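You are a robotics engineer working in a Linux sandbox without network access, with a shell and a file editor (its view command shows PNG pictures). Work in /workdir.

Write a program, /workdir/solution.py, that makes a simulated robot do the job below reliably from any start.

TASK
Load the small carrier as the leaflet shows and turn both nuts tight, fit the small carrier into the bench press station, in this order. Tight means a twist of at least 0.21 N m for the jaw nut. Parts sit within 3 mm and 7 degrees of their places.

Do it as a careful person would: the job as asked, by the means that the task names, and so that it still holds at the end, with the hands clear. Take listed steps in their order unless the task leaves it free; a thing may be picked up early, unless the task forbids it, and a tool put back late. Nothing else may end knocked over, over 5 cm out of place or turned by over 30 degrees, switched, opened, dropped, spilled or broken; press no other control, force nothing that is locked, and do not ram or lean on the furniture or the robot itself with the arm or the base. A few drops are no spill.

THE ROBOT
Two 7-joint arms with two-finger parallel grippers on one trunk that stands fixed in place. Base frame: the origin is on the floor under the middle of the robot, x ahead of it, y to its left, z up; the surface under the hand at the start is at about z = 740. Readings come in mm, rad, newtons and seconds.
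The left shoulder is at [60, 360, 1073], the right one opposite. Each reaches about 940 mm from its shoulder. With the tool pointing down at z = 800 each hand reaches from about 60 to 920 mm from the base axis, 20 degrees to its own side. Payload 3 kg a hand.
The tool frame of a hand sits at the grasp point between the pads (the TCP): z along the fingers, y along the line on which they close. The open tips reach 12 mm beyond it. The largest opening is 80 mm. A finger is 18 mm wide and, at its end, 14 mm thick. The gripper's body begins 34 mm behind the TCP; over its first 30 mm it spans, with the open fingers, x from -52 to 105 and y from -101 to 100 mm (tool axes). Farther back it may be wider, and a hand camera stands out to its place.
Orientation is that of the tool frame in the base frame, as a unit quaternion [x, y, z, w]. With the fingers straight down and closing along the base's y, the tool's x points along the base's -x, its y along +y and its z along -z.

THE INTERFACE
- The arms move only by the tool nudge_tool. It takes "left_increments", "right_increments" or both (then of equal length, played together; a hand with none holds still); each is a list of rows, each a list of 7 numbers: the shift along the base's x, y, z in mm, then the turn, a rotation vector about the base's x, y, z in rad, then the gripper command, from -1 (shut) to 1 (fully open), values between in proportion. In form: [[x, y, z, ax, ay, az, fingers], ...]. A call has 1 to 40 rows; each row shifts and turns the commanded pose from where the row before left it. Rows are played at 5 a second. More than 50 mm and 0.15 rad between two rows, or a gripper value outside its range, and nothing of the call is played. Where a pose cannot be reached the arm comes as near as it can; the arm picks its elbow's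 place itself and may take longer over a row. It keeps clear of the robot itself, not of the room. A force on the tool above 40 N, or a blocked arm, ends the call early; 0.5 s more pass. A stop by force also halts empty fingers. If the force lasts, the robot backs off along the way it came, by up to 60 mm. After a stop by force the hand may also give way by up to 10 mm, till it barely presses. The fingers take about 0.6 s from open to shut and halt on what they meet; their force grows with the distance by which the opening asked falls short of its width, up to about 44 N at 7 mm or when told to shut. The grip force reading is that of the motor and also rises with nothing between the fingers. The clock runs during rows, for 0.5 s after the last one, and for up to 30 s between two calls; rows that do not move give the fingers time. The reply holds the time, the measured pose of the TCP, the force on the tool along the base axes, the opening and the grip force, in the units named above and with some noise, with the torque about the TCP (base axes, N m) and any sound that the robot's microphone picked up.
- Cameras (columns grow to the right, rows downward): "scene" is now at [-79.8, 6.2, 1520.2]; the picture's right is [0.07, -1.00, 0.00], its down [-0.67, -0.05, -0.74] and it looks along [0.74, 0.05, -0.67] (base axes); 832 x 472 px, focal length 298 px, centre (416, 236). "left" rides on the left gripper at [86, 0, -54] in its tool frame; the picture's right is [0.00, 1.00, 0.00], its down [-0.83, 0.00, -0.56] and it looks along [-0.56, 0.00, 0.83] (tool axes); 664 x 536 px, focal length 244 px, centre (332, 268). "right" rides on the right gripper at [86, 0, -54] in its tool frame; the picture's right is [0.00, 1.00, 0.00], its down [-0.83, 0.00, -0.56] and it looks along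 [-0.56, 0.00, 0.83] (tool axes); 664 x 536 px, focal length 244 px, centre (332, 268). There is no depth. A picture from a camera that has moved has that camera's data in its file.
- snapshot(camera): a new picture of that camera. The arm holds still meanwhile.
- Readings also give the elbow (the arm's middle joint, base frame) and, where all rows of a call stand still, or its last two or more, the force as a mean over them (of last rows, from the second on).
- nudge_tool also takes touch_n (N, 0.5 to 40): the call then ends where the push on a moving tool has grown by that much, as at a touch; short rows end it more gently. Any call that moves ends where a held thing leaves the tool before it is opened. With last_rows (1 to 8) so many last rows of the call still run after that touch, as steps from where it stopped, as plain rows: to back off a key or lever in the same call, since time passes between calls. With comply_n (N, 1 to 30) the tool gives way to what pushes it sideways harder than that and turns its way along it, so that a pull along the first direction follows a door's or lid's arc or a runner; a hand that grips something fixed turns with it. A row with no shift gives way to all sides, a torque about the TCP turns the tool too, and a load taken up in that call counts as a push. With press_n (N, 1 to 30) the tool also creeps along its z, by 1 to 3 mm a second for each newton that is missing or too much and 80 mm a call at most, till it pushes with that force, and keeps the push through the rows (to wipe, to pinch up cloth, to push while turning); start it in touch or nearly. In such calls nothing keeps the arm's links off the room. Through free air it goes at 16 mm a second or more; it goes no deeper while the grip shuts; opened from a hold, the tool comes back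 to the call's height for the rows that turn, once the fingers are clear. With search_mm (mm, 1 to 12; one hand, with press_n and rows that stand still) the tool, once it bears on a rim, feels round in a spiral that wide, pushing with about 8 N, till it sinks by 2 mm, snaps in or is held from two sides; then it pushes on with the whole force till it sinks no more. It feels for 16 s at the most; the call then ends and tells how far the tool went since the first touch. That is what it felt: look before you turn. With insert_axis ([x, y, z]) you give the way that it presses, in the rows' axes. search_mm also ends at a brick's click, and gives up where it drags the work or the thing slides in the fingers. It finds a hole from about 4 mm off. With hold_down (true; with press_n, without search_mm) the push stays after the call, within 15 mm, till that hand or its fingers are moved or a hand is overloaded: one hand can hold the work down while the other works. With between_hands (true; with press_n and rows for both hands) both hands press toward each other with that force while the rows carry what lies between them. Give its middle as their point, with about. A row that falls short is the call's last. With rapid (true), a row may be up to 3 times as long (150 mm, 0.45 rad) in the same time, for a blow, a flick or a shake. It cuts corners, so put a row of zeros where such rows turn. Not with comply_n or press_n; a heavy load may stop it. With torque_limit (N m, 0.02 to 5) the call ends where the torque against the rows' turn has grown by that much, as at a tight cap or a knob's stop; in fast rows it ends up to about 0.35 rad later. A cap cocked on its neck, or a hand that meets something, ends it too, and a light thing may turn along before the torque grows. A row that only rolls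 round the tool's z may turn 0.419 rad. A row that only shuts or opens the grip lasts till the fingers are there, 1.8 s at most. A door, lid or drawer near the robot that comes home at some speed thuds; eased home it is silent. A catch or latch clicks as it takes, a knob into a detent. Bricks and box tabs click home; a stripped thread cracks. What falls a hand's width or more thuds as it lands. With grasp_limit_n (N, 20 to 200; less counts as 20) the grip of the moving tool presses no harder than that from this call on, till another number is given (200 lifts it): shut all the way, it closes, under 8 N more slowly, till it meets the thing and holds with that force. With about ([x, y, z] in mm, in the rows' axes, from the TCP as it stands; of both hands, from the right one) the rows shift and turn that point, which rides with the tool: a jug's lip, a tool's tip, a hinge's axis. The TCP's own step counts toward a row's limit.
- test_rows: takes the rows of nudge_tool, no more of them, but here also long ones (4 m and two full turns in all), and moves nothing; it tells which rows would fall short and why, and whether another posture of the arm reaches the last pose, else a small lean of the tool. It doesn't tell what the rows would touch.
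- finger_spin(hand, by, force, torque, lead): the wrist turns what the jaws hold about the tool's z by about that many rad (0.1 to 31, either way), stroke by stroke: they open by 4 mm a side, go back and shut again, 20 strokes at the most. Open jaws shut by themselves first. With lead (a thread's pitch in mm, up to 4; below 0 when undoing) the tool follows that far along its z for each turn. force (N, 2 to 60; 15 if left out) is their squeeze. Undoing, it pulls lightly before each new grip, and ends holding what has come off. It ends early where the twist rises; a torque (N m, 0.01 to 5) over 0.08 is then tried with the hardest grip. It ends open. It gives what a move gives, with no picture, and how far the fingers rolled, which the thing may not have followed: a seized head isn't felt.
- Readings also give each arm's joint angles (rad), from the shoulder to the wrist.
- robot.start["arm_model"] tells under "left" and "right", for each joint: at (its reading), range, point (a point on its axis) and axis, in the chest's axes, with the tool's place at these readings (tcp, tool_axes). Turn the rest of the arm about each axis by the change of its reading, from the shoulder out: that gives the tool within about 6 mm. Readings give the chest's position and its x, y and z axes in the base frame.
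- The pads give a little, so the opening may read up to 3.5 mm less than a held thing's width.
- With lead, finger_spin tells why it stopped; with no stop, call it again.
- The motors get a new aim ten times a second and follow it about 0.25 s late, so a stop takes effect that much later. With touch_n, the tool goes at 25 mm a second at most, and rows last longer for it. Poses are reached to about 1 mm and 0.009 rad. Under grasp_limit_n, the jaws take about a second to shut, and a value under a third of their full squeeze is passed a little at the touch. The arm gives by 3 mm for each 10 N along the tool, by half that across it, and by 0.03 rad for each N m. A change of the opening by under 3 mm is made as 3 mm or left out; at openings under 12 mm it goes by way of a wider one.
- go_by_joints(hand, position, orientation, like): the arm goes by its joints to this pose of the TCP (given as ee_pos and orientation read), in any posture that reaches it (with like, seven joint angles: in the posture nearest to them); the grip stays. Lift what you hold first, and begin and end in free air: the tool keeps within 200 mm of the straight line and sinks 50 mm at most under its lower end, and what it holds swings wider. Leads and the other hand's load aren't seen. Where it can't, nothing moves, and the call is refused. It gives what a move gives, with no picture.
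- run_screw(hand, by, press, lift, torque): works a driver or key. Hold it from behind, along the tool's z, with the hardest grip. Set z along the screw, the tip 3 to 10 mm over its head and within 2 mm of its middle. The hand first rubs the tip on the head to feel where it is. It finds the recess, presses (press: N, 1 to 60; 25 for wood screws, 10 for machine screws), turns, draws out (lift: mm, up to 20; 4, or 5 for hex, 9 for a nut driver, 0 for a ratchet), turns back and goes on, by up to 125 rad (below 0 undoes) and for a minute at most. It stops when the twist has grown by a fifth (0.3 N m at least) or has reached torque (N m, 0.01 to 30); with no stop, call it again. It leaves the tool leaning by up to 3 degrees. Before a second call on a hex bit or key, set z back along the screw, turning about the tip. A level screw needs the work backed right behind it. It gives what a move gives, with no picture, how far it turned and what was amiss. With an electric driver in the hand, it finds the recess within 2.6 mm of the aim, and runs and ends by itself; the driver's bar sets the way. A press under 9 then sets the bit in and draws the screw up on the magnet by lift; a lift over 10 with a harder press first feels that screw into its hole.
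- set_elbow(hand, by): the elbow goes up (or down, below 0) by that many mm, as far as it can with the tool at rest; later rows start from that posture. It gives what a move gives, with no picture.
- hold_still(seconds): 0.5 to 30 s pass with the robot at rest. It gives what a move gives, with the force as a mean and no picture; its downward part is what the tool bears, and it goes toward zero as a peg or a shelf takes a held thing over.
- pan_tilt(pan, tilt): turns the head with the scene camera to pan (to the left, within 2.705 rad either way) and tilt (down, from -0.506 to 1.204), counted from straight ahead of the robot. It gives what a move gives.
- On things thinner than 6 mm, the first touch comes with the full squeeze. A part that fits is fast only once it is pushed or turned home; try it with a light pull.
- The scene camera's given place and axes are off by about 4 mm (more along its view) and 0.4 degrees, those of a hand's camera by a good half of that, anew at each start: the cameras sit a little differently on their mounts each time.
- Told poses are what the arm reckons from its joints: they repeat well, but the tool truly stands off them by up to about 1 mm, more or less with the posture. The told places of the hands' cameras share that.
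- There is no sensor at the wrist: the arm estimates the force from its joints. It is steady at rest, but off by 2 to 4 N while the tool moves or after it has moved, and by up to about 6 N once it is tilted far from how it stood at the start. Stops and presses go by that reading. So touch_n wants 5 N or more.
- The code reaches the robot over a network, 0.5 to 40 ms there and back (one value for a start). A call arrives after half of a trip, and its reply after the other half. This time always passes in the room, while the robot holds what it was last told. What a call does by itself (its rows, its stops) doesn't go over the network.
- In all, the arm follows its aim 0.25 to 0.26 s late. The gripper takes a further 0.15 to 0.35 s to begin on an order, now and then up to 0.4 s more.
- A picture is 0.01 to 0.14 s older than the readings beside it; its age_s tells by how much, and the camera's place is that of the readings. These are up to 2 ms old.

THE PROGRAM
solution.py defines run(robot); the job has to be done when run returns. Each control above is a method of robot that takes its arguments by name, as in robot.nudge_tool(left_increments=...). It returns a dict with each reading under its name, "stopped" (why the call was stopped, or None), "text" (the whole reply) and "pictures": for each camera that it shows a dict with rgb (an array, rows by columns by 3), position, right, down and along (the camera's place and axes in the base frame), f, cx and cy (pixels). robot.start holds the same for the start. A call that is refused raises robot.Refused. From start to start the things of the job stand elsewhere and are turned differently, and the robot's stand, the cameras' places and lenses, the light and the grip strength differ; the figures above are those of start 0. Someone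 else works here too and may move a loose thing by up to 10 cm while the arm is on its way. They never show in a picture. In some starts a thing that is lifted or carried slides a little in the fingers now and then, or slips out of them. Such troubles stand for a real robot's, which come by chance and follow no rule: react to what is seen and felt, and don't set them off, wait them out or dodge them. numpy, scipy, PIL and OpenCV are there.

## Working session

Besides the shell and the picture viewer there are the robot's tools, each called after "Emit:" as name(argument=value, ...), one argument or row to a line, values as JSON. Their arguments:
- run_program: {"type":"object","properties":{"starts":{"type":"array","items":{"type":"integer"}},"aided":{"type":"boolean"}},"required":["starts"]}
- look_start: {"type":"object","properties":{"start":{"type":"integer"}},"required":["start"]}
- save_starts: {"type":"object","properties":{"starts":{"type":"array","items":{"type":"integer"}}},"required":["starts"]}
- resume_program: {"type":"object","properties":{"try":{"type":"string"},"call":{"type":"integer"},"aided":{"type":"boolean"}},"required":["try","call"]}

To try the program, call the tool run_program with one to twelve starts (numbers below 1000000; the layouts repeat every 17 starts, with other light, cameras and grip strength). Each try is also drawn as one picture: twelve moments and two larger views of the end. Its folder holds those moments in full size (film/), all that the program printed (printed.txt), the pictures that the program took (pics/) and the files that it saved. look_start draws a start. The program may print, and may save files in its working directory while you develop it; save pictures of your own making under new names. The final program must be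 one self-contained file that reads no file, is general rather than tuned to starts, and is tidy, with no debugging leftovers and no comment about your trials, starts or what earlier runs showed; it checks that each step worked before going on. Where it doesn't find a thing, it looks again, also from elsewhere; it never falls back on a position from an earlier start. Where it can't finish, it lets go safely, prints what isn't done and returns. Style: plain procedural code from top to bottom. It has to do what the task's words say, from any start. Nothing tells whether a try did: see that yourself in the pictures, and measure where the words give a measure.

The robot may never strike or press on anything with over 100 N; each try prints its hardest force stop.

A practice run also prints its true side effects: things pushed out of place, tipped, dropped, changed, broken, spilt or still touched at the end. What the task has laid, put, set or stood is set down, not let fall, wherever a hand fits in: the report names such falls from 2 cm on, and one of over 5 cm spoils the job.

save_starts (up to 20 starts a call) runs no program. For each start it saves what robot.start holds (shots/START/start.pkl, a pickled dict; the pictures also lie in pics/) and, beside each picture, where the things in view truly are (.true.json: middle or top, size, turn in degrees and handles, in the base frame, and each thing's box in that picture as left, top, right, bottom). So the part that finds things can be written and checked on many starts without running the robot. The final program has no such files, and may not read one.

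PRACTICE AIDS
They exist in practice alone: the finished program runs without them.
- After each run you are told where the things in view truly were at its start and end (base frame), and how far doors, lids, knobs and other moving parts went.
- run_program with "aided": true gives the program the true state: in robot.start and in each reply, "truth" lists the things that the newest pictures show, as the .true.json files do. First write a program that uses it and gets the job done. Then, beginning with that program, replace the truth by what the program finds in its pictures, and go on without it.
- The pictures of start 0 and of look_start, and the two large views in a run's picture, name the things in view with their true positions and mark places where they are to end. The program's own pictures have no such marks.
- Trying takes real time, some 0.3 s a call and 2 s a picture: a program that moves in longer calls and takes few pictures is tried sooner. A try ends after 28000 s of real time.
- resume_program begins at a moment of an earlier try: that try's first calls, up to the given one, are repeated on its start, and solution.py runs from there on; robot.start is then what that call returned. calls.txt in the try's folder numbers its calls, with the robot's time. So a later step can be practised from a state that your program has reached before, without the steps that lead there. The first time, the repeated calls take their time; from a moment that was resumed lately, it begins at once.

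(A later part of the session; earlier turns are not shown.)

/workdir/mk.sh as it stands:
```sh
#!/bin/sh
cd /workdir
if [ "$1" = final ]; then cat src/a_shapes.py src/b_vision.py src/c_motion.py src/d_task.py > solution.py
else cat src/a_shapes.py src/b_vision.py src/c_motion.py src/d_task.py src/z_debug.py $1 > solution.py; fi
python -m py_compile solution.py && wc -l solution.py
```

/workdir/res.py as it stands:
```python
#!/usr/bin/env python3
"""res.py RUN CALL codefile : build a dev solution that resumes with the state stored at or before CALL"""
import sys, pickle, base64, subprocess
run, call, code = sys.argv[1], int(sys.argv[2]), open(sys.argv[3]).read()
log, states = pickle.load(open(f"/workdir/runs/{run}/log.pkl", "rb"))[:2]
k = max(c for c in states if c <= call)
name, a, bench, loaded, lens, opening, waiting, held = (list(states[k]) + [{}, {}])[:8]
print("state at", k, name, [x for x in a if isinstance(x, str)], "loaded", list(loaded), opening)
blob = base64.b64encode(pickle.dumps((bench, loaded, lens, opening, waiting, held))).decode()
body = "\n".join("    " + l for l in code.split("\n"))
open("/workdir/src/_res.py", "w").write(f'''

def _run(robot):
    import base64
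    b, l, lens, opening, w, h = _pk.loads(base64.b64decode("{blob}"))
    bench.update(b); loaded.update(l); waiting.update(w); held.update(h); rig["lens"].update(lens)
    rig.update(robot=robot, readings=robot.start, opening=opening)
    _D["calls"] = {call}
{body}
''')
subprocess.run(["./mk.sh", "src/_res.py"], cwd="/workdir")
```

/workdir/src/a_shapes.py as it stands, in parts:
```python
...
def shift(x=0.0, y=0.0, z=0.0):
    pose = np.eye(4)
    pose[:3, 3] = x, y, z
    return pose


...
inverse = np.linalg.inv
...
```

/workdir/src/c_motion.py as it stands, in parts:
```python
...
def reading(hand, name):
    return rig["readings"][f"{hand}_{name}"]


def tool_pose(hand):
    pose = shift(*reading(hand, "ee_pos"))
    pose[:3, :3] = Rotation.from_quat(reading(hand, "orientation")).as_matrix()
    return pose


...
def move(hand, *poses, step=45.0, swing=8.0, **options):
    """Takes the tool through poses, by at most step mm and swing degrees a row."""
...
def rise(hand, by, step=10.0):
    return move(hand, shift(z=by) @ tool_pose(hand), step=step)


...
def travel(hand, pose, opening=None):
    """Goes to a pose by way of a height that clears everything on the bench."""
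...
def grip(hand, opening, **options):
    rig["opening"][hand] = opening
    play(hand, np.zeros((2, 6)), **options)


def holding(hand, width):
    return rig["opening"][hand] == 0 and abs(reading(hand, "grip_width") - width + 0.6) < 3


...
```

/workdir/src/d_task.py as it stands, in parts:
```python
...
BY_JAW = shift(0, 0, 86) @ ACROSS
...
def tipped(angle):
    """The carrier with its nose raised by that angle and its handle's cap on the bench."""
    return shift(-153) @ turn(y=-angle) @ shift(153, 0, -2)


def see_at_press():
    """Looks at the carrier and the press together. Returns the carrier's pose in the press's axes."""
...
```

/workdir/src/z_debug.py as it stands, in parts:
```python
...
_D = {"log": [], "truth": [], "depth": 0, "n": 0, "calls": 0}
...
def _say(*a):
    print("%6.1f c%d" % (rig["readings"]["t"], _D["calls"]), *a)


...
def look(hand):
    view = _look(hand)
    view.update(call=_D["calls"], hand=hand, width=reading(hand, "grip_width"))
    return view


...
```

View /workdir/runs/034_start49/film.png

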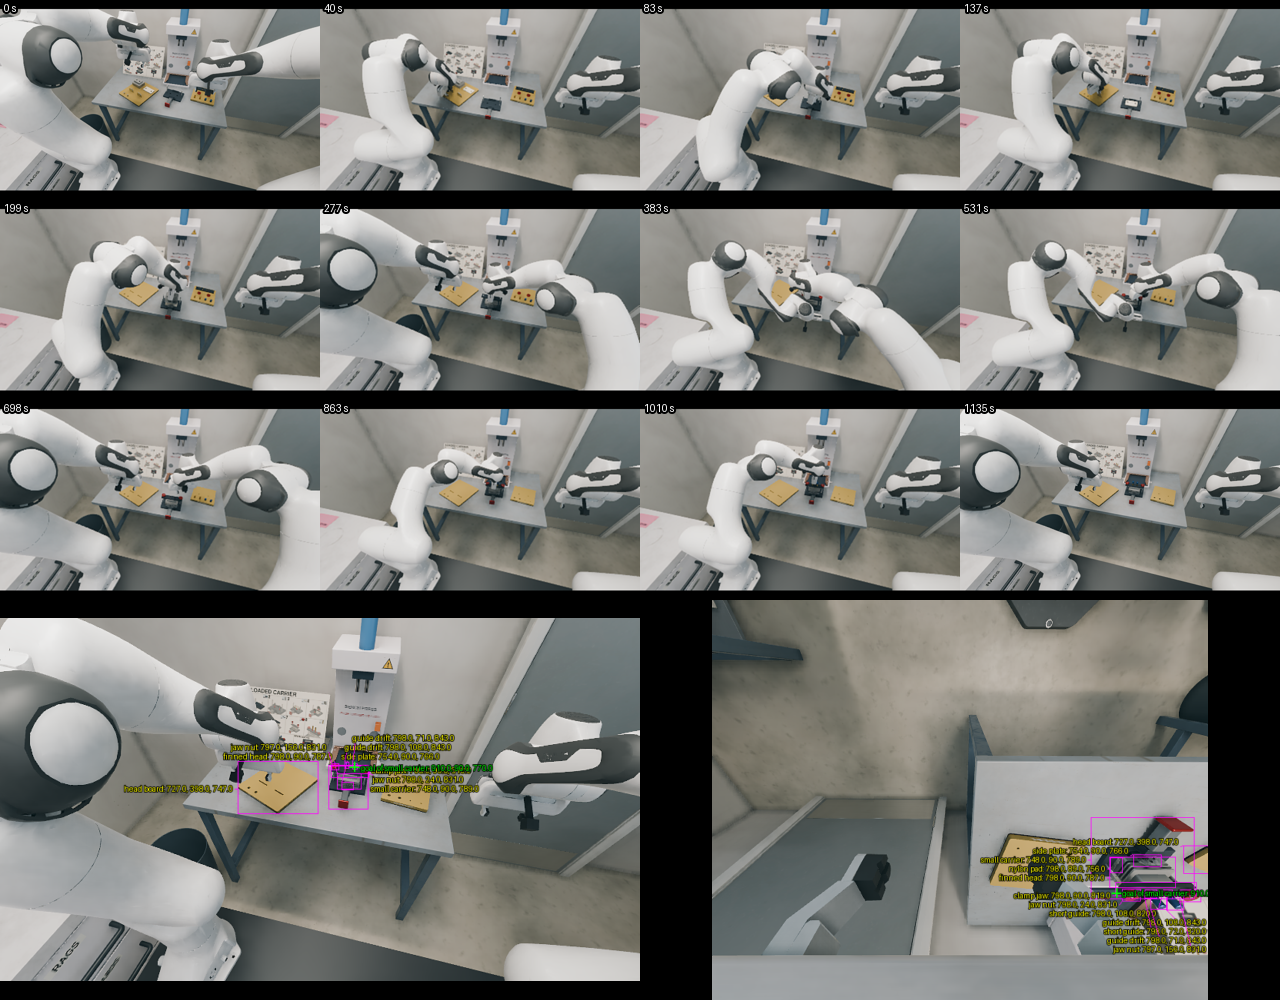

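```bash
cd /workdir && cat > t2.py <<'E'
def state(tag):
    look("left")
    t=[t for t in _D["truth"] if t["name"] in ("small carrier","clamp jaw")]
    _say("!!",tag,np.array(reading("left","ee_pos")),"F",reading("left","ft_force"),"T",reading("left","ft_torque"),"w",reading("left","grip_width"),[(x["centre"],x["tilt"],x["foot_top_z"]) for x in t])
for variant in ("tip","plain","slow"):
    see_at_press()
    target = bench["carrier"] @ BY_JAW
    travel("left", target @ shift(z=-30), 54)
    move("left", target @ shift(z=-8), target @ shift(z=4), step=4, touch_n=6)
    rise("left", 1.5)
    state("open")
    grip("left", 0)
    state("shut")
    grasp = inverse(bench["carrier"]) @ tool_pose("left"); c=bench["carrier"]; here=tool_pose("left")
    for k in range(1,9):
        goal=c@shift(z=2)@tipped(k*1.0)@grasp if variant!="plain" else shift(z=2.7*k)@here
        if not move("left",goal,step=3 if variant!="slow" else 0.5) or not holding("left",36): break
        state(variant+str(k))
    if holding("left",36): move("left",here,step=3)
    grip("left", 54)
    move("left", tool_pose("left") @ shift(z=-55), step=12)
E
./res.py 034_start49 537 t2.py
```

```text
1709 solution.py
state at 537 nose_onto_bed [] loaded ['left dowel', 'right dowel', 'nylon pad', 'far side plate', 'near side plate', 'finned head', 'clamp jaw', 'left nut', 'right nut', 'left guide', 'right guide', 'left drift', 'right drift'] {'left': 80, 'right': 80}
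```

Emit:
resume_program(
  try="034_start49",
  call=537,
  aided=true,
)

```text
start 49: the program ran to its end; ended at 933 s after 63 calls; force stops 0; side effects: none; picture: runs/035_start49/film.png
truly, at the start (base frame, mm): small carrier middle [707.0, 98.0, 789.0], turned -102.0 degrees; carrier dowel middle [664.0, 510.0, 757.0], turned -115.0 degrees; side plate middle [707.0, 462.0, 767.0], turned -115.0 degrees; carrier dowel middle [645.0, 470.0, 757.0], turned -115.0 degrees; side plate middle [665.0, 372.0, 767.0], turned -115.0 degrees; nylon pad middle [755.0, 316.0, 758.0], turned -115.0 degrees; finned head middle [808.0, 428.0, 781.0], turned -115.0 degrees; clamp jaw middle [868.0, -174.0, 763.0], turned -99.0 degrees; short guide middle [752.0, -90.0, 764.0], turned -99.0 degrees; guide drift middle [739.0, -177.0, 761.0], turned -99.0 degrees; short guide middle [746.0, -134.0, 764.0], turned -99.0 degrees; guide drift middle [733.0, -221.0, 761.0], turned -99.0 degrees; jaw nut middle [808.0, -125.0, 765.0], turned -99.0 degrees; jaw nut middle [796.0, -204.0, 765.0], turned -99.0 degrees; bench press station top [910.0, 90.0, 770.0], turned -90.0 degrees; head board middle [727.0, 398.0, 747.0], turned -115.0 degrees
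truly, at the end (base frame, mm): small carrier middle [753.0, 88.0, 789.0], turned -90.0 degrees; side plate middle [758.0, 88.0, 766.0], turned -90.0 degrees; side plate middle [846.0, 88.0, 766.0], turned -90.0 degrees; nylon pad middle [802.0, 87.0, 756.0], turned -90.0 degrees; finned head middle [802.0, 87.0, 787.0], turned -90.0 degrees; clamp jaw middle [802.0, 88.0, 819.0], turned -90.0 degrees; short guide middle [802.0, 105.0, 820.0], turned -90.0 degrees; guide drift middle [802.0, 105.0, 843.0], turned -90.0 degrees; short guide middle [802.0, 69.0, 820.0], turned -90.0 degrees; guide drift middle [802.0, 69.0, 843.0], turned -90.0 degrees; jaw nut middle [802.0, 22.0, 831.0], turned -167.0 degrees; jaw nut middle [802.0, 154.0, 831.0], turned -106.0 degrees; bench press station top [910.0, 90.0, 770.0], turned -90.0 degrees; jaw board middle [807.0, -165.0, 752.0], turned -99.0 degrees; head board middle [727.0, 398.0, 747.0], turned -115.0 degrees
```

```bash
cd /workdir; grep '!!\|left the' runs/035_start49/log.txt | sed 's/array//g; s/  */ /g; s/\.0,/,/g; s/\.0\]/]/g' | cut -c1-200
```

```text
 860.0 c545 !! open [798. 88.1 826.9] F [-0.2, -2, -1.1] T [0.21, 0.02, 0.1] w 54.0 [([748, 89, 789], 0, [740, 838]), ([798, 88, 819], 0, [814, 824])]
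 863.0 c548 !! shut [798. 88.1 826.9] F [0.3, -1.8, -0.9] T [0.19, 0.19, -0.02] w 35.8 [([749, 89, 789], 0, [740, 838]), ([798, 88, 819], 0, [814, 824])]
 865.0 c551 !! tip1 [796.4 88.7 827. ] F [2.9, -2.4, -7.5] T [0.16, 0.05, 0.03] w 35.8 [([747, 89, 789], 0, [740, 838]), ([796, 89, 819], 0, [814, 824])]
 867.0 c554 !! tip2 [794.9 87.6 830.2] F [0.7, -1.4, -14.1] T [0.09, 0.15, 0.06] w 36.0 [([746, 88, 789], 1, [739, 840]), ([796, 88, 820], 1, [815, 826])]
 869.1 c557 !! tip3 [793.7 88.2 840. ] F [0.7, -0.6, 0.7] T [0.05, -0.06, 0.08] w 0.0 [([750, 88, 789], 0, [740, 838]), ([799, 88, 819], 0, [814, 824])]
 869.5 c558 l _run {} [793.6 88.2 839.7] F [0.7, -0.6, 0.7] Tz 0.09 w 0.0 15.7 STOP the held thing left the tool; the commanded 
 889.5 c568 !! open [799.2 87.2 826.8] F [0.9, -2.2, -1.6] T [0.32, 0.01, 0.18] w 54.0 [([750, 88, 789], 0, [740, 838]), ([799, 88, 819], 0, [814, 824])]
 892.4 c571 !! shut [799.2 87.2 826.8] F [1.9, -1.3, -2] T [0.2, -0.05, -0.16] w 35.8 [([750, 88, 789], 0, [740, 838]), ([799, 88, 819], 0, [814, 824])]
 894.2 c574 !! plain1 [799.1 87.4 826.8] F [3.7, -2.2, -10.3] T [0.12, 0.06, 0.05] w 35.8 [([750, 88, 789], 0, [740, 838]), ([799, 88, 819], 0, [814, 824])]
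 896.4 c577 !! plain2 [799.4 87.2 829.5] F [-0.3, -1.5, -18] T [0.22, -0.12, 0.06] w 35.8 [([750, 88, 789], 1, [739, 839]), ([800, 88, 820], 1, [814, 825])]
 897.5 c578 l _run {} [799.5 87.7 841.7] F [-0.4, -1.5, 0] Tz 0.1 w 25.9 0.1 STOP the held thing left the tool; the commanded 
 918.1 c588 !! open [799.9 87.8 827.1] F [-0.5, -0.8, -0.5] T [0.03, -0.06, 0.06] w 54.0 [([751, 88, 789], 0, [740, 838]), ([800, 88, 819], 0, [814, 824])]
 920.5 c591 !! shut [800.1 87.7 827. ] F [1, -1.4, -2] T [0.15, -0.07, 0.13] w 35.8 [([750, 88, 789], 0, [740, 838]), ([800, 88, 819], 0, [814, 824])]
 923.5 c594 !! slow1 [798.3 88.1 827.2] F [3.9, -1.8, -8.2] T [0.08, 0.24, 0.16] w 35.8 [([749, 88, 789], 0, [740, 838]), ([798, 89, 819], 0, [814, 824])]
 927.4 c597 !! slow2 [796.9 88.2 831.4] F [1.2, -1.3, -16.9] T [0.13, 0.1, 0.07] w 35.8 [([748, 88, 790], 1, [738, 841]), ([797, 89, 820], 1, [815, 826])]
 929.8 c598 l _run {} [796.2 87.2 840.1] F [0.1, -0.8, 0.3] Tz 0.09 w 25.9 0.1 STOP the held thing left the tool; the commanded 
```

```bash
cd /workdir && wc -l src/*.py && cat mk.sh && cat src/d_task.py
```

```text
    9 src/_inj.py
   15 src/_off.py
   30 src/_res.py
   44 src/_x4.py
   35 src/_x5.py
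   32 src/_x6.py
  225 src/a_shapes.py
  190 src/b_vision.py
  248 src/c_motion.py
  835 src/d_task.py
  181 src/z_debug.py
 1844 total
#!/bin/sh
cd /workdir
if [ "$1" = final ]; then cat src/a_shapes.py src/b_vision.py src/c_motion.py src/d_task.py > solution.py
else cat src/a_shapes.py src/b_vision.py src/c_motion.py src/d_task.py src/z_debug.py $1 > solution.py; fi
python -m py_compile solution.py && wc -l solution.py


# ---------------------------------------------------------------- the job's things
# A part is gripped across its own x, with the camera on the side of its y.
# body: half x, half y, bottom and top of what the fingers close on; grip: the TCP over the part's bottom;
# entry: how far over its seat it first meets the stack; rest: how far over it the hand lets go;
# fallen: the turns at which it comes to rest when it doesn't stand.

LYING, FLAT, UPSIDE_DOWN = turn(x=90), turn(z=-90) @ turn(y=90), turn(x=180)
TUMBLED = [LYING, turn(x=102), UPSIDE_DOWN]
PARTS = {
    "dowel": dict(body=(6, 6, 0, 26.4), grip=(0, 0, 23), entry=9, rest=0, fallen=[LYING]),
    "pad": dict(body=(26, 48, 0, 8), grip=(0, 5, 13), entry=17, rest=5.5, fallen=[]),
    "side plate": dict(body=(2.7, 25, 0, 34), grip=(0, 0, 41), entry=16, rest=0, fallen=[FLAT] + TUMBLED),
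    "head": dict(body=(23, 35.8, 37, 54), grip=(0, 0, 50), entry=29, rest=0, fallen=[]),
    "jaw": dict(body=(18, 80, 0, 10), grip=(0, 0, 13), entry=24, rest=0, fallen=[]),
    "nut": dict(body=(15, 15, 5.6, 14.6), grip=(0, 0, 13.5), entry=7, rest=0, fallen=TUMBLED + [turn(x=38)]),
    "guide": dict(body=(5.8, 5.8, 0, 40), grip=(0, 0, 38), entry=24, rest=0, fallen=[LYING]),
    "drift": dict(body=(7.7, 7.7, 13, 33), grip=(0, 0, 27), entry=13, rest=0, fallen=TUMBLED),
}
ROUND = ("dowel", "nut", "guide", "drift")
REVERSIBLE = ("dowel", "guide")
BOARDS = {"left": "head board", "right": "jaw board"}

# The leaflet's order: name, kind, hand, place on that hand's board, seat in the carrier (x, y, z, yaw).
STACK = [
    ("left dowel", "dowel", "left", (-105, 30, 4), (0, 32, 3, 20)),
    ("right dowel", "dowel", "left", (-105, 75, 4), (0, -32, 3, 160)),
    ("nylon pad", "pad", "left", (60, -62, 14), (0, 0, 12, 0)),
    ("far side plate", "side plate", "left", (-45, -50, 4), (43.5, 0, 3, 0)),
    ("near side plate", "side plate", "left", (-45, 50, 4), (-43.5, 0, 3, 0)),
    ("finned head", "head", "left", (60, 62, 14), (0, 0, 20, 0)),
    ("clamp jaw", "jaw", "right", (62, 0, 18), (0, 0, 74, 180)),
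    ("left nut", "nut", "right", (-5.5, -40, 18), (0, 66, 91, 180)),
    ("right nut", "nut", "right", (-5.5, 40, 18), (0, -66, 91, 180)),
]
TOOLS = [
    ("left guide", "guide", "right", (-65, 66, 4), (0, 18, 60, 180)),
    ("right guide", "guide", "right", (-65, 22, 4), (0, -18, 60, 180)),
    ("left drift", "drift", "right", (-65, -22, 5), (0, 18, 87, 180)),
    ("right drift", "drift", "right", (-65, -66, 5), (0, -18, 87, 180)),
]
NUTS = ["left nut", "right nut"]
JAW_AT_NUTS = 31.0
JAW_TOP = 84.0
PITCH = 1.25
TWIST = 0.28
BED, BED_EDGE = 30.0, -73.5
WORK_PLACE, BEFORE_BED, NOSE_ON_BED = -320.0, -162.0, -101.5
TOWER = box(50, 0, 90, 110, BED, 600)

ACROSS = turn(z=-90) @ DOWN
TIPPING = shift(z=16) @ ACROSS @ turn(y=52)
BY_BLOCK = shift(-66, 0, 25) @ DOWN
BY_BAR = shift(-107, 0, 24.5) @ turn(y=-20) @ DOWN
BY_CAP = shift(-151, 0, 28) @ turn(y=-30) @ DOWN
BY_JAW = shift(0, 0, 86) @ ACROSS

bench = {}      # the poses of the press, the boards and the carrier
waiting = {}    # the parts on the boards: kind, board and place on it
loaded = {}     # the parts in the carrier: kind and seat
held = {}       # the part in the fingers: kind, width and pose in the tool frame


def stack(without=None):
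    """The shape of the carrier with what has been loaded."""
    return joined(SHAPES["carrier"],
                  *[placed(SHAPES[kind], seat) for name, (kind, seat) in loaded.items() if name != without])


def things():
    """What stands on the bench, as shapes with their poses."""
    return ([(stack(), bench["carrier"]), (TOWER, bench["press"])]
            + [(SHAPES[name], bench[name]) for name in ("press", *BOARDS.values())]
            + [(SHAPES[kind], bench[board] @ place) for kind, board, place in waiting.values()])


def width_of(kind):
    return 2 * PARTS[kind]["body"][0]


def corners_of(kind):
    return np.vstack(SHAPES[kind]["corners"])


def outline_of(kind):
    return np.vstack([SHAPES[kind]["edges"][:, :3], corners_of(kind)])


def length_of(kind):
    return corners_of(kind)[:, 2].max()


def middle_of(kind, pose):
    return shift(*moved(pose, (0, 0, length_of(kind) / 2)))


def usual_grasp(kind):
    return shift(*PARTS[kind]["grip"]) @ ACROSS


def equals(kind, pose):
    """The pose, and the others in which a part looks the same."""
    ends = [pose] + ([pose @ shift(z=length_of(kind)) @ UPSIDE_DOWN] if kind in REVERSIBLE else [])
    spins = sorted(range(-150, 181, 30), key=abs) if kind in ROUND else (0, 180)
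    return [end @ turn(z=spin) for end in ends for spin in spins]


def resting(kind, stance):
    """A part's pose when it rests at that turn with its middle over the origin."""
    x, y, _ = middle_of(kind, stance)[:3, 3]
    return shift(-x, -y, -moved(stance, corners_of(kind))[:, 2].min()) @ stance


# ---------------------------------------------------------------- finding things

def overviews(hand, guess):
    """Views from above of the surroundings of a pose, each from another place."""
    for aside_x, aside_y in ((0, 0), (-70, 80), (-70, -80), (-130, 0)):
        x, y = min(guess[0, 3] - 30, 690) + aside_x, guess[1, 3] + aside_y
        travel(hand, within_reach(hand, pose_from(x, y, 975, 0, 14, 0)), 80)
        yield look(hand)


def find(hand, name):
    """Finds the press, a board or the carrier, standing level within 150 mm of where it is thought to be."""
    shape, least = (stack(), 0.55) if name == "carrier" else (SHAPES[name], 0.85 if name == "jaw board" else 0.75)
    for view in overviews(hand, bench[name]):
        pose, share = search_level(view, shape, bench[name], 150, range(-44, 45, 4))
        if share > least:
            bench[name] = upright(*pose[:2, 3], TABLE, yaw_of(pose))
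            return
    raise RuntimeError(f"the {name} was not found")


def survey():
    for hand, name, x, y in (("right", "jaw board", 720, -180), ("left", "head board", 720, 360),
                             ("left", "press", 940, 90), ("left", "carrier", 720, 90)):
        if name != "jaw board":
            park("right")
        bench[name] = upright(x, y, TABLE)
        find(hand, name)
    for name, kind, hand, place, seat in STACK + TOOLS:
        waiting[name] = (kind, BOARDS[hand], upright(*place, seat[3]))


def follow_carrier(view, without=None):
    """Brings the carrier's pose up to date from a close view. Returns whether it was seen."""
    for radius, yaws, least in ((6, (-2, 0, 2), 0.5), (120, range(-30, 31, 3), 0.6)):
        pose, share = search_level(view, stack(without), bench["carrier"], radius, yaws)
        if share > least:
            bench["carrier"] = upright(*pose[:2, 3], TABLE, yaw_of(pose))
            return True
    return False


def over_carrier(hand, place, opening):
    """Takes the open hand to a place given in the carrier's axes, and makes sure that the carrier is there."""
    for _ in range(5):
        before = bench["carrier"]
        travel(hand, within_reach(hand, before @ place), opening)
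        if not follow_carrier(look(hand)):
            find(hand, "carrier")
        elif apart(before @ place, bench["carrier"] @ place) < 4:
            move(hand, within_reach(hand, shift(z=-4) @ bench["carrier"] @ place), step=5)
            return
    raise RuntimeError("the carrier can't be seen clearly")


def over_part(hand, kind, pose):
    """Takes the open hand over a standing part. Returns its pose as seen from there, or None if it isn't seen."""
    for _ in range(4):
        travel(hand, within_reach(hand, shift(z=32) @ pose @ usual_grasp(kind)), width_of(kind) + WIDER)
        seen, share = search_level(behind(look(hand), *things()), SHAPES[kind], pose, 14,
                                   [0] if kind in ROUND else range(-9, 10, 3))
        if share < 0.6:
            return None
        seen = upright(*seen[:2, 3], pose[2, 3], yaw_of(pose if kind in ROUND else seen))
        if apart(seen, pose) < 5:
            return seen
        pose = seen
    return None


def twins(kind):
    """The middles of the other parts of a kind."""
    return ([middle_of(kind, bench[board] @ place) for other, board, place in waiting.values() if other == kind]
            + [middle_of(kind, bench["carrier"] @ seat) for other, seat in loaded.values() if other == kind])


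def sightings(views, kind, centre, radius, relief, count):
    """For each way in which a part can rest, the poses within radius of a place at which that is likeliest."""
    middles, half = tiles(radius)
    poses = []
    for stance in [np.eye(4)] + PARTS[kind]["fallen"]:
        on_end = abs(stance[2, 2]) > 0.99
        yaws = [0] if on_end and kind in ROUND else range(0, 180, 6) if on_end or kind in REVERSIBLE else range(0, 360, 10)
        together, alone = [], []
        for middle in middles:
            place = middle @ upright(*centre[:2, 3], TABLE)
            shifts = grid_of(np.eye(3)[:2], (half, half), 2 * pixel_size(views, place))
            shifts[:, 2] = ground(relief, moved(place, shifts)) - TABLE
            free = np.all([np.linalg.norm((moved(place, shifts) - twin[:3, 3])[:, :2], axis=1) > 9
                           for twin in twins(kind)], axis=0)
            for pose in [place @ turn(z=yaw) @ resting(kind, stance) for yaw in yaws]:
                merit = free * np.array([merits(view, SHAPES[kind], pose, shifts) for view in views])
                for trials, score in [(together, merit.mean(0))] + [(alone, single) for single in merit]:
                    trials.append((score.max(), shift(*shifts[score.argmax()]) @ pose))
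        poses += likeliest(together, count) + likeliest(alone, count // 2)
    return poses


def refine(views, kind, pose, leans, relief):
    """The best match of a part near a pose, at any of the given leans from it, and its share.

    A match counts for less where much of it is hidden, and for nothing where it is another part, is sunk or floats.
    """
    shape, middle = SHAPES[kind], middle_of(kind, pose)
    poses = [middle @ turn(x, y, z) @ inverse(middle) @ pose for x in leans for y in leans for z in (-7, 0, 7)]
    pose, share = search(views, shape, poses, np.eye(3), (5, 5, 8), (3, 3, 3, 8, 8, 8))
    outline = moved(pose, outline_of(kind))
    other = any(np.linalg.norm((middle_of(kind, pose) - twin)[:3, 3]) < 8 for twin in twins(kind))
    sunk = outline[:, 2].max() < np.median(ground(relief, outline)) + 0.6 * min(width_of(kind), length_of(kind))
    if other or sunk or overlap(maximum_filter(relief, 5), pose, outline_of(kind)) < -5:
        return pose, 0.0
    in_sight = sum(len(seen_edges(view, shape, pose)[0]) for view in views)
    in_all = sum(len(seen_edges(dict(view, solids=[]), shape, pose)[0]) for view in views)
    return pose, share * min(1, in_sight / (0.6 * in_all + 1))


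def hand_for_side(hand, pose):
    """The given hand, or the other one where the pose lies well on that one's side."""
    return "left" if pose[1, 3] > 165 else "right" if pose[1, 3] < -150 else hand


def hand_for(hand, pose):
    hand = hand_for_side(hand, pose)
    make_way_for(hand)
    return hand


def look_round(hand, place):
    """Finds the carrier and the boards anew, if they stand near a place."""
    for name in ("carrier", *BOARDS.values()):
        if apart(bench[name], place) < 220:
            find(hand_for(hand, bench[name]), name)


def ranked(views, kind, poses, relief):
    """The matches of a part near the given poses, the best first."""
    views = [behind(view, *things()) for view in views]
    return sorted((refine(views, kind, pose, (-30, -15, 0, 15, 30), relief) for pose in poses), key=lambda match: -match[1])


def look_closely(hand, kind, middle, guesses, relief):
    """Looks at a supposed part from near by and from three sides. Returns its pose and its share."""
    hand, views = hand_for(hand, middle), []
    for wound in (-120, 0, 120):
        above = within_reach(hand, pose_from(*middle[:2, 3], middle[2, 3] + 60, 0, 0, middle_yaw(hand, middle) + wound))
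        higher = max(0, overlap(relief, above, hand_points(80)) + HEADROOM)
        if higher < 100 and spare_reach(hand, above) > 0:
            travel(hand, shift(z=higher) @ above, 80)
            views.append(look(hand))
    if not views:
        return middle, 0.0
    poses = [guess for guess in guesses if apart(guess, middle) < 25] + sightings(views, kind, middle, 12, relief, 1)
    pose, _ = ranked(views, kind, poses, relief)[0]
    pose, share = refine([behind(view, *things()) for view in views], kind, pose, (-7, 0, 7), relief)
    sunk = overlap(relief, pose, outline_of(kind))
    return shift(z=sunk) @ pose if abs(sunk) < 2 else pose, share


def find_loose(hand, name, kind, lost, last):
    """Finds a part that has fallen or been moved, beginning where it was lost."""
    relief, checked = relief_of(things()), []
    guesses = [last] + [pose for _, other, owner, home, seat in STACK + TOOLS if other == kind
                        for pose in (bench[BOARDS[owner]] @ upright(*home), bench["carrier"] @ upright(*seat))]
    elsewhere = [bench["press"] @ shift(x, y) for x in (-350, -160) for y in range(-320, 631, 190)]
    for centre in [lost] + sorted(elsewhere, key=lambda centre: apart(centre, lost)):
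        views = list(itertools.islice(overviews(hand_for(hand, centre), centre), 3))
        poses = sightings(views, kind, centre, 100, relief, max(3, 10 - 4 * len(PARTS[kind]["fallen"])))
        poses += [guess for guess in guesses if apart(guess, centre) < 150]
        for guess, far_share in ranked(views, kind, poses, relief):
            middle = middle_of(kind, guess)
            if far_share > 0.55 and all(apart(middle, other) > 12 for other in checked):
                checked.append(middle)
                pose, share = look_closely(hand, kind, middle, [guess] + guesses, relief)
                if share > 0.62:
                    return pose
    raise RuntimeError(f"the {name} was not found")


# ---------------------------------------------------------------- choosing a grip
# A hold is a part's pose in the tool frame.

def hold_for_seat(hand, kind, seat, hold, width, relief):
    """The hold, counted so that the hand fits over the seat; None where it fits in no way."""
    grasp, usual = inverse(hold), usual_grasp(kind)
    as_usual = alike(grasp, usual, 6, 8) and grasp[2, 3] > usual[2, 3] - 2
    for same in equals(kind, hold):
        tool = bench["carrier"] @ seat @ inverse(same)
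        if comfortable(hand, tool) if as_usual else usable(hand, tool, width + LOOSE, relief, 5):
< truncated lines 321-502 >
...lif share > 0.5:
        held["hold"] = inverse(tool) @ pose


def line_up(hand, seat):
    """Holds the part just over its seat, true to it by sight. Returns whether it is there."""
    entrance = shift(z=PARTS[held["kind"]]["entry"]) @ seat
    if not carry(hand, shift(z=11) @ bench["carrier"] @ entrance):
        return False
    view = look(hand)
    if not holding(hand, held["width"]):
        return False
    see_hold(behind(view, (stack(), bench["carrier"])))
    if not follow_carrier(behind(view, (SHAPES[held["kind"]], view["tool"] @ held["hold"]))):
        return False
    hover = bench["carrier"] @ entrance @ inverse(held["hold"])
    if not alike(hover, tool_pose(hand), 4, 3):
        return False
    sink_to(hand, shift(z=2) @ hover)
    return holding(hand, held["width"])


def insert(hand, seat):
    """Lowers a lined-up part, feeling for the way where a rim holds it up. Returns whether it is on its seat."""
    def height():
        return (tool_pose(hand) @ held["hold"])[2, 3] - TABLE - seat[2, 3] - rest

    rest = PARTS[held["kind"]]["rest"]
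    for feeling in ({}, {"search_mm": 4}, {"search_mm": 4}):
        if holding(hand, held["width"]):
            move(hand, shift(z=-height() - 2) @ tool_pose(hand), step=3, touch_n=7)
        if holding(hand, held["width"]) and height() > max(2, rest):
            play(hand, np.zeros((12, 6)), press_n=9, insert_axis=[0, 0, -1], **feeling)
        if holding(hand, held["width"]) and height() < max(2.5, rest):
            return True
    return False


def put_on_seat(hand, seat):
    """Puts the held part on its seat and lets go. Returns whether it did."""
    for _ in range(5):
        hold = hold_for_seat(hand, held["kind"], seat, held["hold"], held["width"], relief_of(things()))
        if hold is None or not holding(hand, held["width"]):
            break
        held["hold"] = hold
        if line_up(hand, seat) and insert(hand, seat):
            if PARTS[held["kind"]]["rest"]:
                rise(hand, 1.5)
            grip(hand, held["width"] + LOOSE)
            rise(hand, 30)
            return True
    return False


def put_on_bench(hand, place):
    """Sets the part down, if it is still held, where it can be gripped anew. Returns where it last stood."""
    way = hold_for_bench(held["kind"], held["hold"], held["width"])
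    if way is not None and holding(hand, held["width"]):
        held["hold"], rest = way
        place = room_for(hand, held["kind"], held["hold"], held["width"], rest)
        if carry(hand, shift(z=14) @ place):
            see_hold(look(hand))
            sink_to(hand, shift(z=3) @ place @ inverse(held["hold"]))
    let_go(hand)
    return place


def on_seat(kind, pose, seat):
    place = bench["carrier"] @ seat
    return any(alike(same, place, 2.5, 17 if kind in ROUND else 4) and tilt_of(same) < 5
               and abs(same[2, 3] - place[2, 3]) < 2.5 for same in equals(kind, pose))


def seen_seated(hand, kind, seat):
    """Whether the picture shows a part on its seat."""
    view = look(hand)
    follow_carrier(behind(view, (SHAPES[kind], bench["carrier"] @ seat)))
    view, place = behind(view, (stack(), bench["carrier"])), bench["carrier"] @ seat
    pose, share = search([view], SHAPES[kind], [place], (place[:3, 2], place[:3, 0]), (3, 1), (0.5, 0.4, 3, 1, 1, 1))
    return share > 0.55 and on_seat(kind, pose, seat)


def load(name, hand, seat):
    """Brings a part from its board to its seat, taking it up again wherever it has fallen."""
    kind, board, home = waiting.pop(name)
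    make_way_for(hand)
    last, misses = bench[board] @ home, 0
    pose = over_part(hand, kind, last)
    for _ in range(14):
        if pose is None:
            lost = tool_pose(hand)
            look_round(hand, lost)
            pose = find_loose(hand, name, kind, lost, last)
            hand = hand_for(hand, pose)
            if on_seat(kind, pose, seat):
                break
        last, pose = pose, None
        room = (inverse(bench[board]) @ last)[0, 3] - JAW_AT_NUTS
        if kind == "jaw" and spare_reach(hand, last @ usual_grasp(kind)) < 0 and tilt_of(last) < 2.5 and room > 5:
            pose = over_part(hand, kind, draw_closer(hand, last, min(room, 40)))
            continue
        grasp = next(itertools.islice(grasps_for(hand, kind, last, seat), misses // 2, 2), None)
        if grasp is None:
            drag_clear(hand, kind, last)
            misses = 0
        elif not pick(hand, kind, *grasp):
            misses += 1
        elif put_on_seat(hand, seat):
            if seen_seated(hand, kind, seat):
                break
        else:
            last, misses = put_on_bench(hand, last), 0
    else:
        raise RuntimeError(f"the {name} could not be put on its seat")
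    loaded[name] = (kind, seat)


# ---------------------------------------------------------------- the carrier on the bench

def take_hold(grasp, width, opening):
    """Grips the carrier with the left hand."""
    make_way_for("left")
    for _ in range(3):
        over_carrier("left", shift(z=40) @ grasp, opening)
        target = within_reach("left", bench["carrier"] @ grasp)
        move("left", target, step=10, touch_n=8)
        if tool_pose("left")[2, 3] < target[2, 3] + 3:
            grip("left", 0)
            if holding("left", width):
                return
            grip("left", opening)
        rise("left", 40)
    raise RuntimeError("the carrier could not be gripped")


def slide_carrier(along):
    """Slides the carrier by its handle till it stands square before the press, that far along the press's x."""
    place = bench["press"] @ shift(along)
    for _ in range(5):
        if alike(bench["carrier"], place, 12, 5):
            return
        grasp, width = (BY_BAR, 28) if loaded else (BY_BLOCK, 32)
        take_hold(grasp, width, 56)
        grasp_now = inverse(bench["carrier"]) @ tool_pose("left")
        move("left", shift(z=0.5) @ place @ grasp_now, step=10, swing=2.5)
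        reached = tool_pose("left") @ inverse(grasp_now)
        bench["carrier"] = upright(*reached[:2, 3], TABLE, yaw_of(reached))
        grip("left", 56)
        rise("left", 40)
        over_carrier("left", shift(z=60) @ grasp, 56)
    raise RuntimeError("the carrier could not be brought before the press")


# ---------------------------------------------------------------- nuts

def roll(angle, swing, lead=0.0, **options):
    """Turns the right tool about the vertical, following a thread of that lead."""
    count = int(abs(angle) / swing) + 1
    return play("right", [[0, 0, lead * angle / 360 / count, 0, 0, np.radians(angle / count)]] * count, **options)


def around_nut(name):
    """Puts the open fingers round a nut, with the wrist wound back. Returns the nut's gap to the jaw."""
    def grasp():
        centre = bench["carrier"] @ loaded[name][1] @ shift(z=15)
        return pose_from(*centre[:3, 3], 0, 0, middle_yaw("right", centre) + 150)

    if apart(tool_pose("right"), grasp()) > 5:
        over_carrier("right", inverse(bench["carrier"]) @ shift(z=30) @ grasp(), width_of("nut") + WIDER)
        move("right", grasp(), step=10, touch_n=8)
    else:
        roll((coordinates("right", grasp()) - coordinates("right", tool_pose("right")))[5], 23)
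    view = look("right")
    if not follow_carrier(view, without=name):
        raise RuntimeError("the carrier can't be seen clearly")
    seat = loaded[name][1]
    pose, share = search([behind(view, (stack(without=name), bench["carrier"]))], SHAPES["nut"],
                         [bench["carrier"] @ seat], [(0, 0, 1)], [4], (0.4, 0.4, 3, 0.1, 0.1, 0.1))
    if share < 0.5:
        raise RuntimeError(f"the {name} is not on its stud")
    loaded[name] = ("nut", upright(*seat[:2, 3], max(pose[2, 3] - TABLE, JAW_TOP)))
    if np.linalg.norm((grasp() - tool_pose("right"))[:3, 3]) > 0.9:
        move("right", grasp())
    return pose[2, 3] - TABLE - JAW_TOP


def run_down(name):
    """Runs a nut down to just over the jaw; any farther, and one nut alone would tip the jaw."""
    for _ in range(12):
        gap = around_nut(name)
        if gap < 1.3:
            return
        angle = min(300, (gap - 0.8) / PITCH * 360)
        grip("right", 0)
        roll(-angle, 23, PITCH)
        grip("right", width_of("nut") + WIDER)
        loaded[name] = ("nut", shift(z=-angle / 360 * PITCH) @ loaded[name][1])
    raise RuntimeError(f"the {name} does not run down")


def tighten(name):
    """Turns a nut till it resists, and on till the fingers slip. Returns whether it was tight from the start."""
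    around_nut(name)
    grip("right", 0)
    start, idle, twists = tool_pose("right"), reading("right", "ft_torque")[2], [0.0]
    resists = not roll(-280, 8, PITCH, torque_limit=TWIST)
    turned = coordinates("right", start)[5] - coordinates("right", tool_pose("right"))[5]
    for _ in range(6 if resists and turned < 270 else 0):
        roll(-4, 5)
        twists.append(reading("right", "ft_torque")[2])
    grip("right", width_of("nut") + WIDER)
    idle = (idle + reading("right", "ft_torque")[2]) / 2
    return resists and turned < 30 and max(twists) - idle > TWIST - 0.02


def tighten_nuts():
    """Turns both nuts tight with the right hand, while the left one holds the carrier."""
    slide_carrier(WORK_PLACE)
    take_hold(BY_CAP, 40, 60)
    for name in NUTS:
        run_down(name)
    tight = 0
    for name in NUTS[::-1] * 7:
        tight = tight + 1 if tighten(name) else 0
        if tight == 2:
            break
    else:
        raise RuntimeError("the nuts do not get tight")
    rise("right", 60, step=20)
    grip("left", 60)
    rise("left", 50)


# ---------------------------------------------------------------- the press

def tipped(angle):
    """The carrier with its nose raised by that angle and its handle's cap on the bench."""
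    return shift(-153) @ turn(y=-angle) @ shift(153, 0, -2)


def see_at_press():
    """Looks at the carrier and the press together. Returns the carrier's pose in the press's axes."""
    press = bench["press"]
    along = (inverse(press) @ bench["carrier"])[0, 3]
    stances = [np.eye(4), shift(z=BED)] + [tipped(angle) for angle in range(3, 16, 2)]
    poses = [press @ shift(along + x) @ turn(z=yaw) @ stance
             for x in (-40, 0, 40) for yaw in range(-6, 7, 2) for stance in stances]
    for aside in (0, 50, -50):
        travel("left", press @ shift(min(along - 100, -235), aside, 190) @ turn(y=-5) @ DOWN, 80)
        view = look("left")
        pose, share = search([view], stack(), poses, press[:3, :2].T, (20, 15), (4, 4, 1.5, 1.5, 1.5, 3))
        if share > 0.5:
            bench["carrier"] = pose
            press, share = fit([behind(view, (stack(), pose))], SHAPES["press"], press, (2, 2, 0.7, 0.1, 0.1, 0.3))
            if share > 0.6:
                bench["press"] = upright(*press[:2, 3], TABLE, yaw_of(press))
            return inverse(bench["press"]) @ pose
    find("left", "carrier")
    return inverse(bench["press"]) @ bench["carrier"]


def nose_onto_bed():
    """Takes the carrier by its jaw, tips it up on its cap and rests its nose on the press's bed."""
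    target = bench["carrier"] @ BY_JAW
    travel("left", target @ shift(z=-30), 54)
    move("left", target @ shift(z=-8), target @ shift(z=4), step=4, touch_n=6)
    rise("left", 1.5)
    grip("left", 0)
    if holding("left", width_of("jaw")):
        grasp = inverse(bench["carrier"]) @ tool_pose("left")
        start = (inverse(bench["press"]) @ bench["carrier"])[0, 3]
        for along, angle, options in ((start, 14, dict(step=3)), (NOSE_ON_BED, 14, dict(step=6)),
                                      (NOSE_ON_BED, 9.5, dict(step=2, touch_n=12))):
            if holding("left", width_of("jaw")):
                move("left", bench["press"] @ shift(along) @ tipped(angle) @ grasp, **options)
        bench["carrier"] = tool_pose("left") @ inverse(grasp)
    grip("left", 54)
    move("left", tool_pose("left") @ shift(z=-55), step=12)


def push_home(force):
    """Takes the carrier by its handle, levels it and slides it in. Returns whether it met a stop."""
    target, met = bench["carrier"] @ BY_BAR, False
    travel("left", shift(-15, 0, 45) @ target, 52)
    move("left", shift(-10, 0, 30) @ target, step=10)
    move("left", target, step=8, touch_n=8)
    grip("left", 0)
    if holding("left", 28):
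        start = (inverse(bench["press"]) @ bench["carrier"])[0, 3]
        move("left", bench["press"] @ shift(start, 0, BED + 1.5) @ BY_BAR, step=3, swing=1)
        if holding("left", 28):
            met = not move("left", bench["press"] @ shift(14, 0, BED + 1) @ BY_BAR, step=5, touch_n=force)
        stop = (inverse(bench["press"]) @ tool_pose("left") @ inverse(BY_BAR))[0, 3]
        for back in (1.5, 2.2, 2.2):
            move("left", bench["press"] @ shift(stop - back, 0, BED) @ BY_BAR)
        bench["carrier"] = tool_pose("left") @ inverse(BY_BAR)
        met = met and holding("left", 28)
    grip("left", 52)
    move("left", shift(-25, 0, 60) @ tool_pose("left"), step=12)
    return met


def fit_into_press():
    slide_carrier(BEFORE_BED)
    at_stop = False
    for attempt in range(12):
        at = see_at_press()
        nose = moved(at, (54, 0, 0))
        if at_stop and alike(at, np.eye(4), 7, 3) and abs(at[2, 3] - BED) < 4:
            return
        if nose[0] > BED_EDGE + 12 and nose[2] > BED - 2:
            at_stop = push_home(min(15 + 2 * attempt, 25))
        elif tilt_of(at) < 2.5 and not alike(at, shift(BEFORE_BED + 12), 30, 7):
            slide_carrier(BEFORE_BED)
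        else:
            nose_onto_bed()
    raise RuntimeError("the carrier does not go home in the press")


# ---------------------------------------------------------------- the job

def wind_up():
    """Lets go of whatever is still held and takes both hands clear."""
    for hand in SIDE:
        if tool_pose(hand)[2, 3] < TRAVEL_HEIGHT or rig["opening"][hand] == 0:
            let_go(hand)
    for hand in SIDE:
        park(hand)


def run(robot):
    rig.update(robot=robot, readings=robot.start, opening={"left": 80, "right": 80}, lens={})
    for record in (bench, waiting, loaded, held):
        record.clear()
    left_to_do = ["loading the stack", "tightening the nuts", "loading the guides and drifts", "fitting into the press"]
    try:
        survey()
        slide_carrier(WORK_PLACE)
        for name, _, hand, _, seat in STACK:
            load(name, hand, upright(*seat))
        left_to_do.pop(0)
        tighten_nuts()
        left_to_do.pop(0)
        for name, _, hand, _, seat in TOOLS:
            load(name, hand, upright(*seat))
        left_to_do.pop(0)
        fit_into_press()
        park("left")
        print("Done: the carrier is loaded, its nuts are tight and it stands in the press.")
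    except (RuntimeError, robot.Refused) as trouble:
        print(f"Stopped: {trouble}. Not done: {', '.join(left_to_do)}.")
        wind_up()
```

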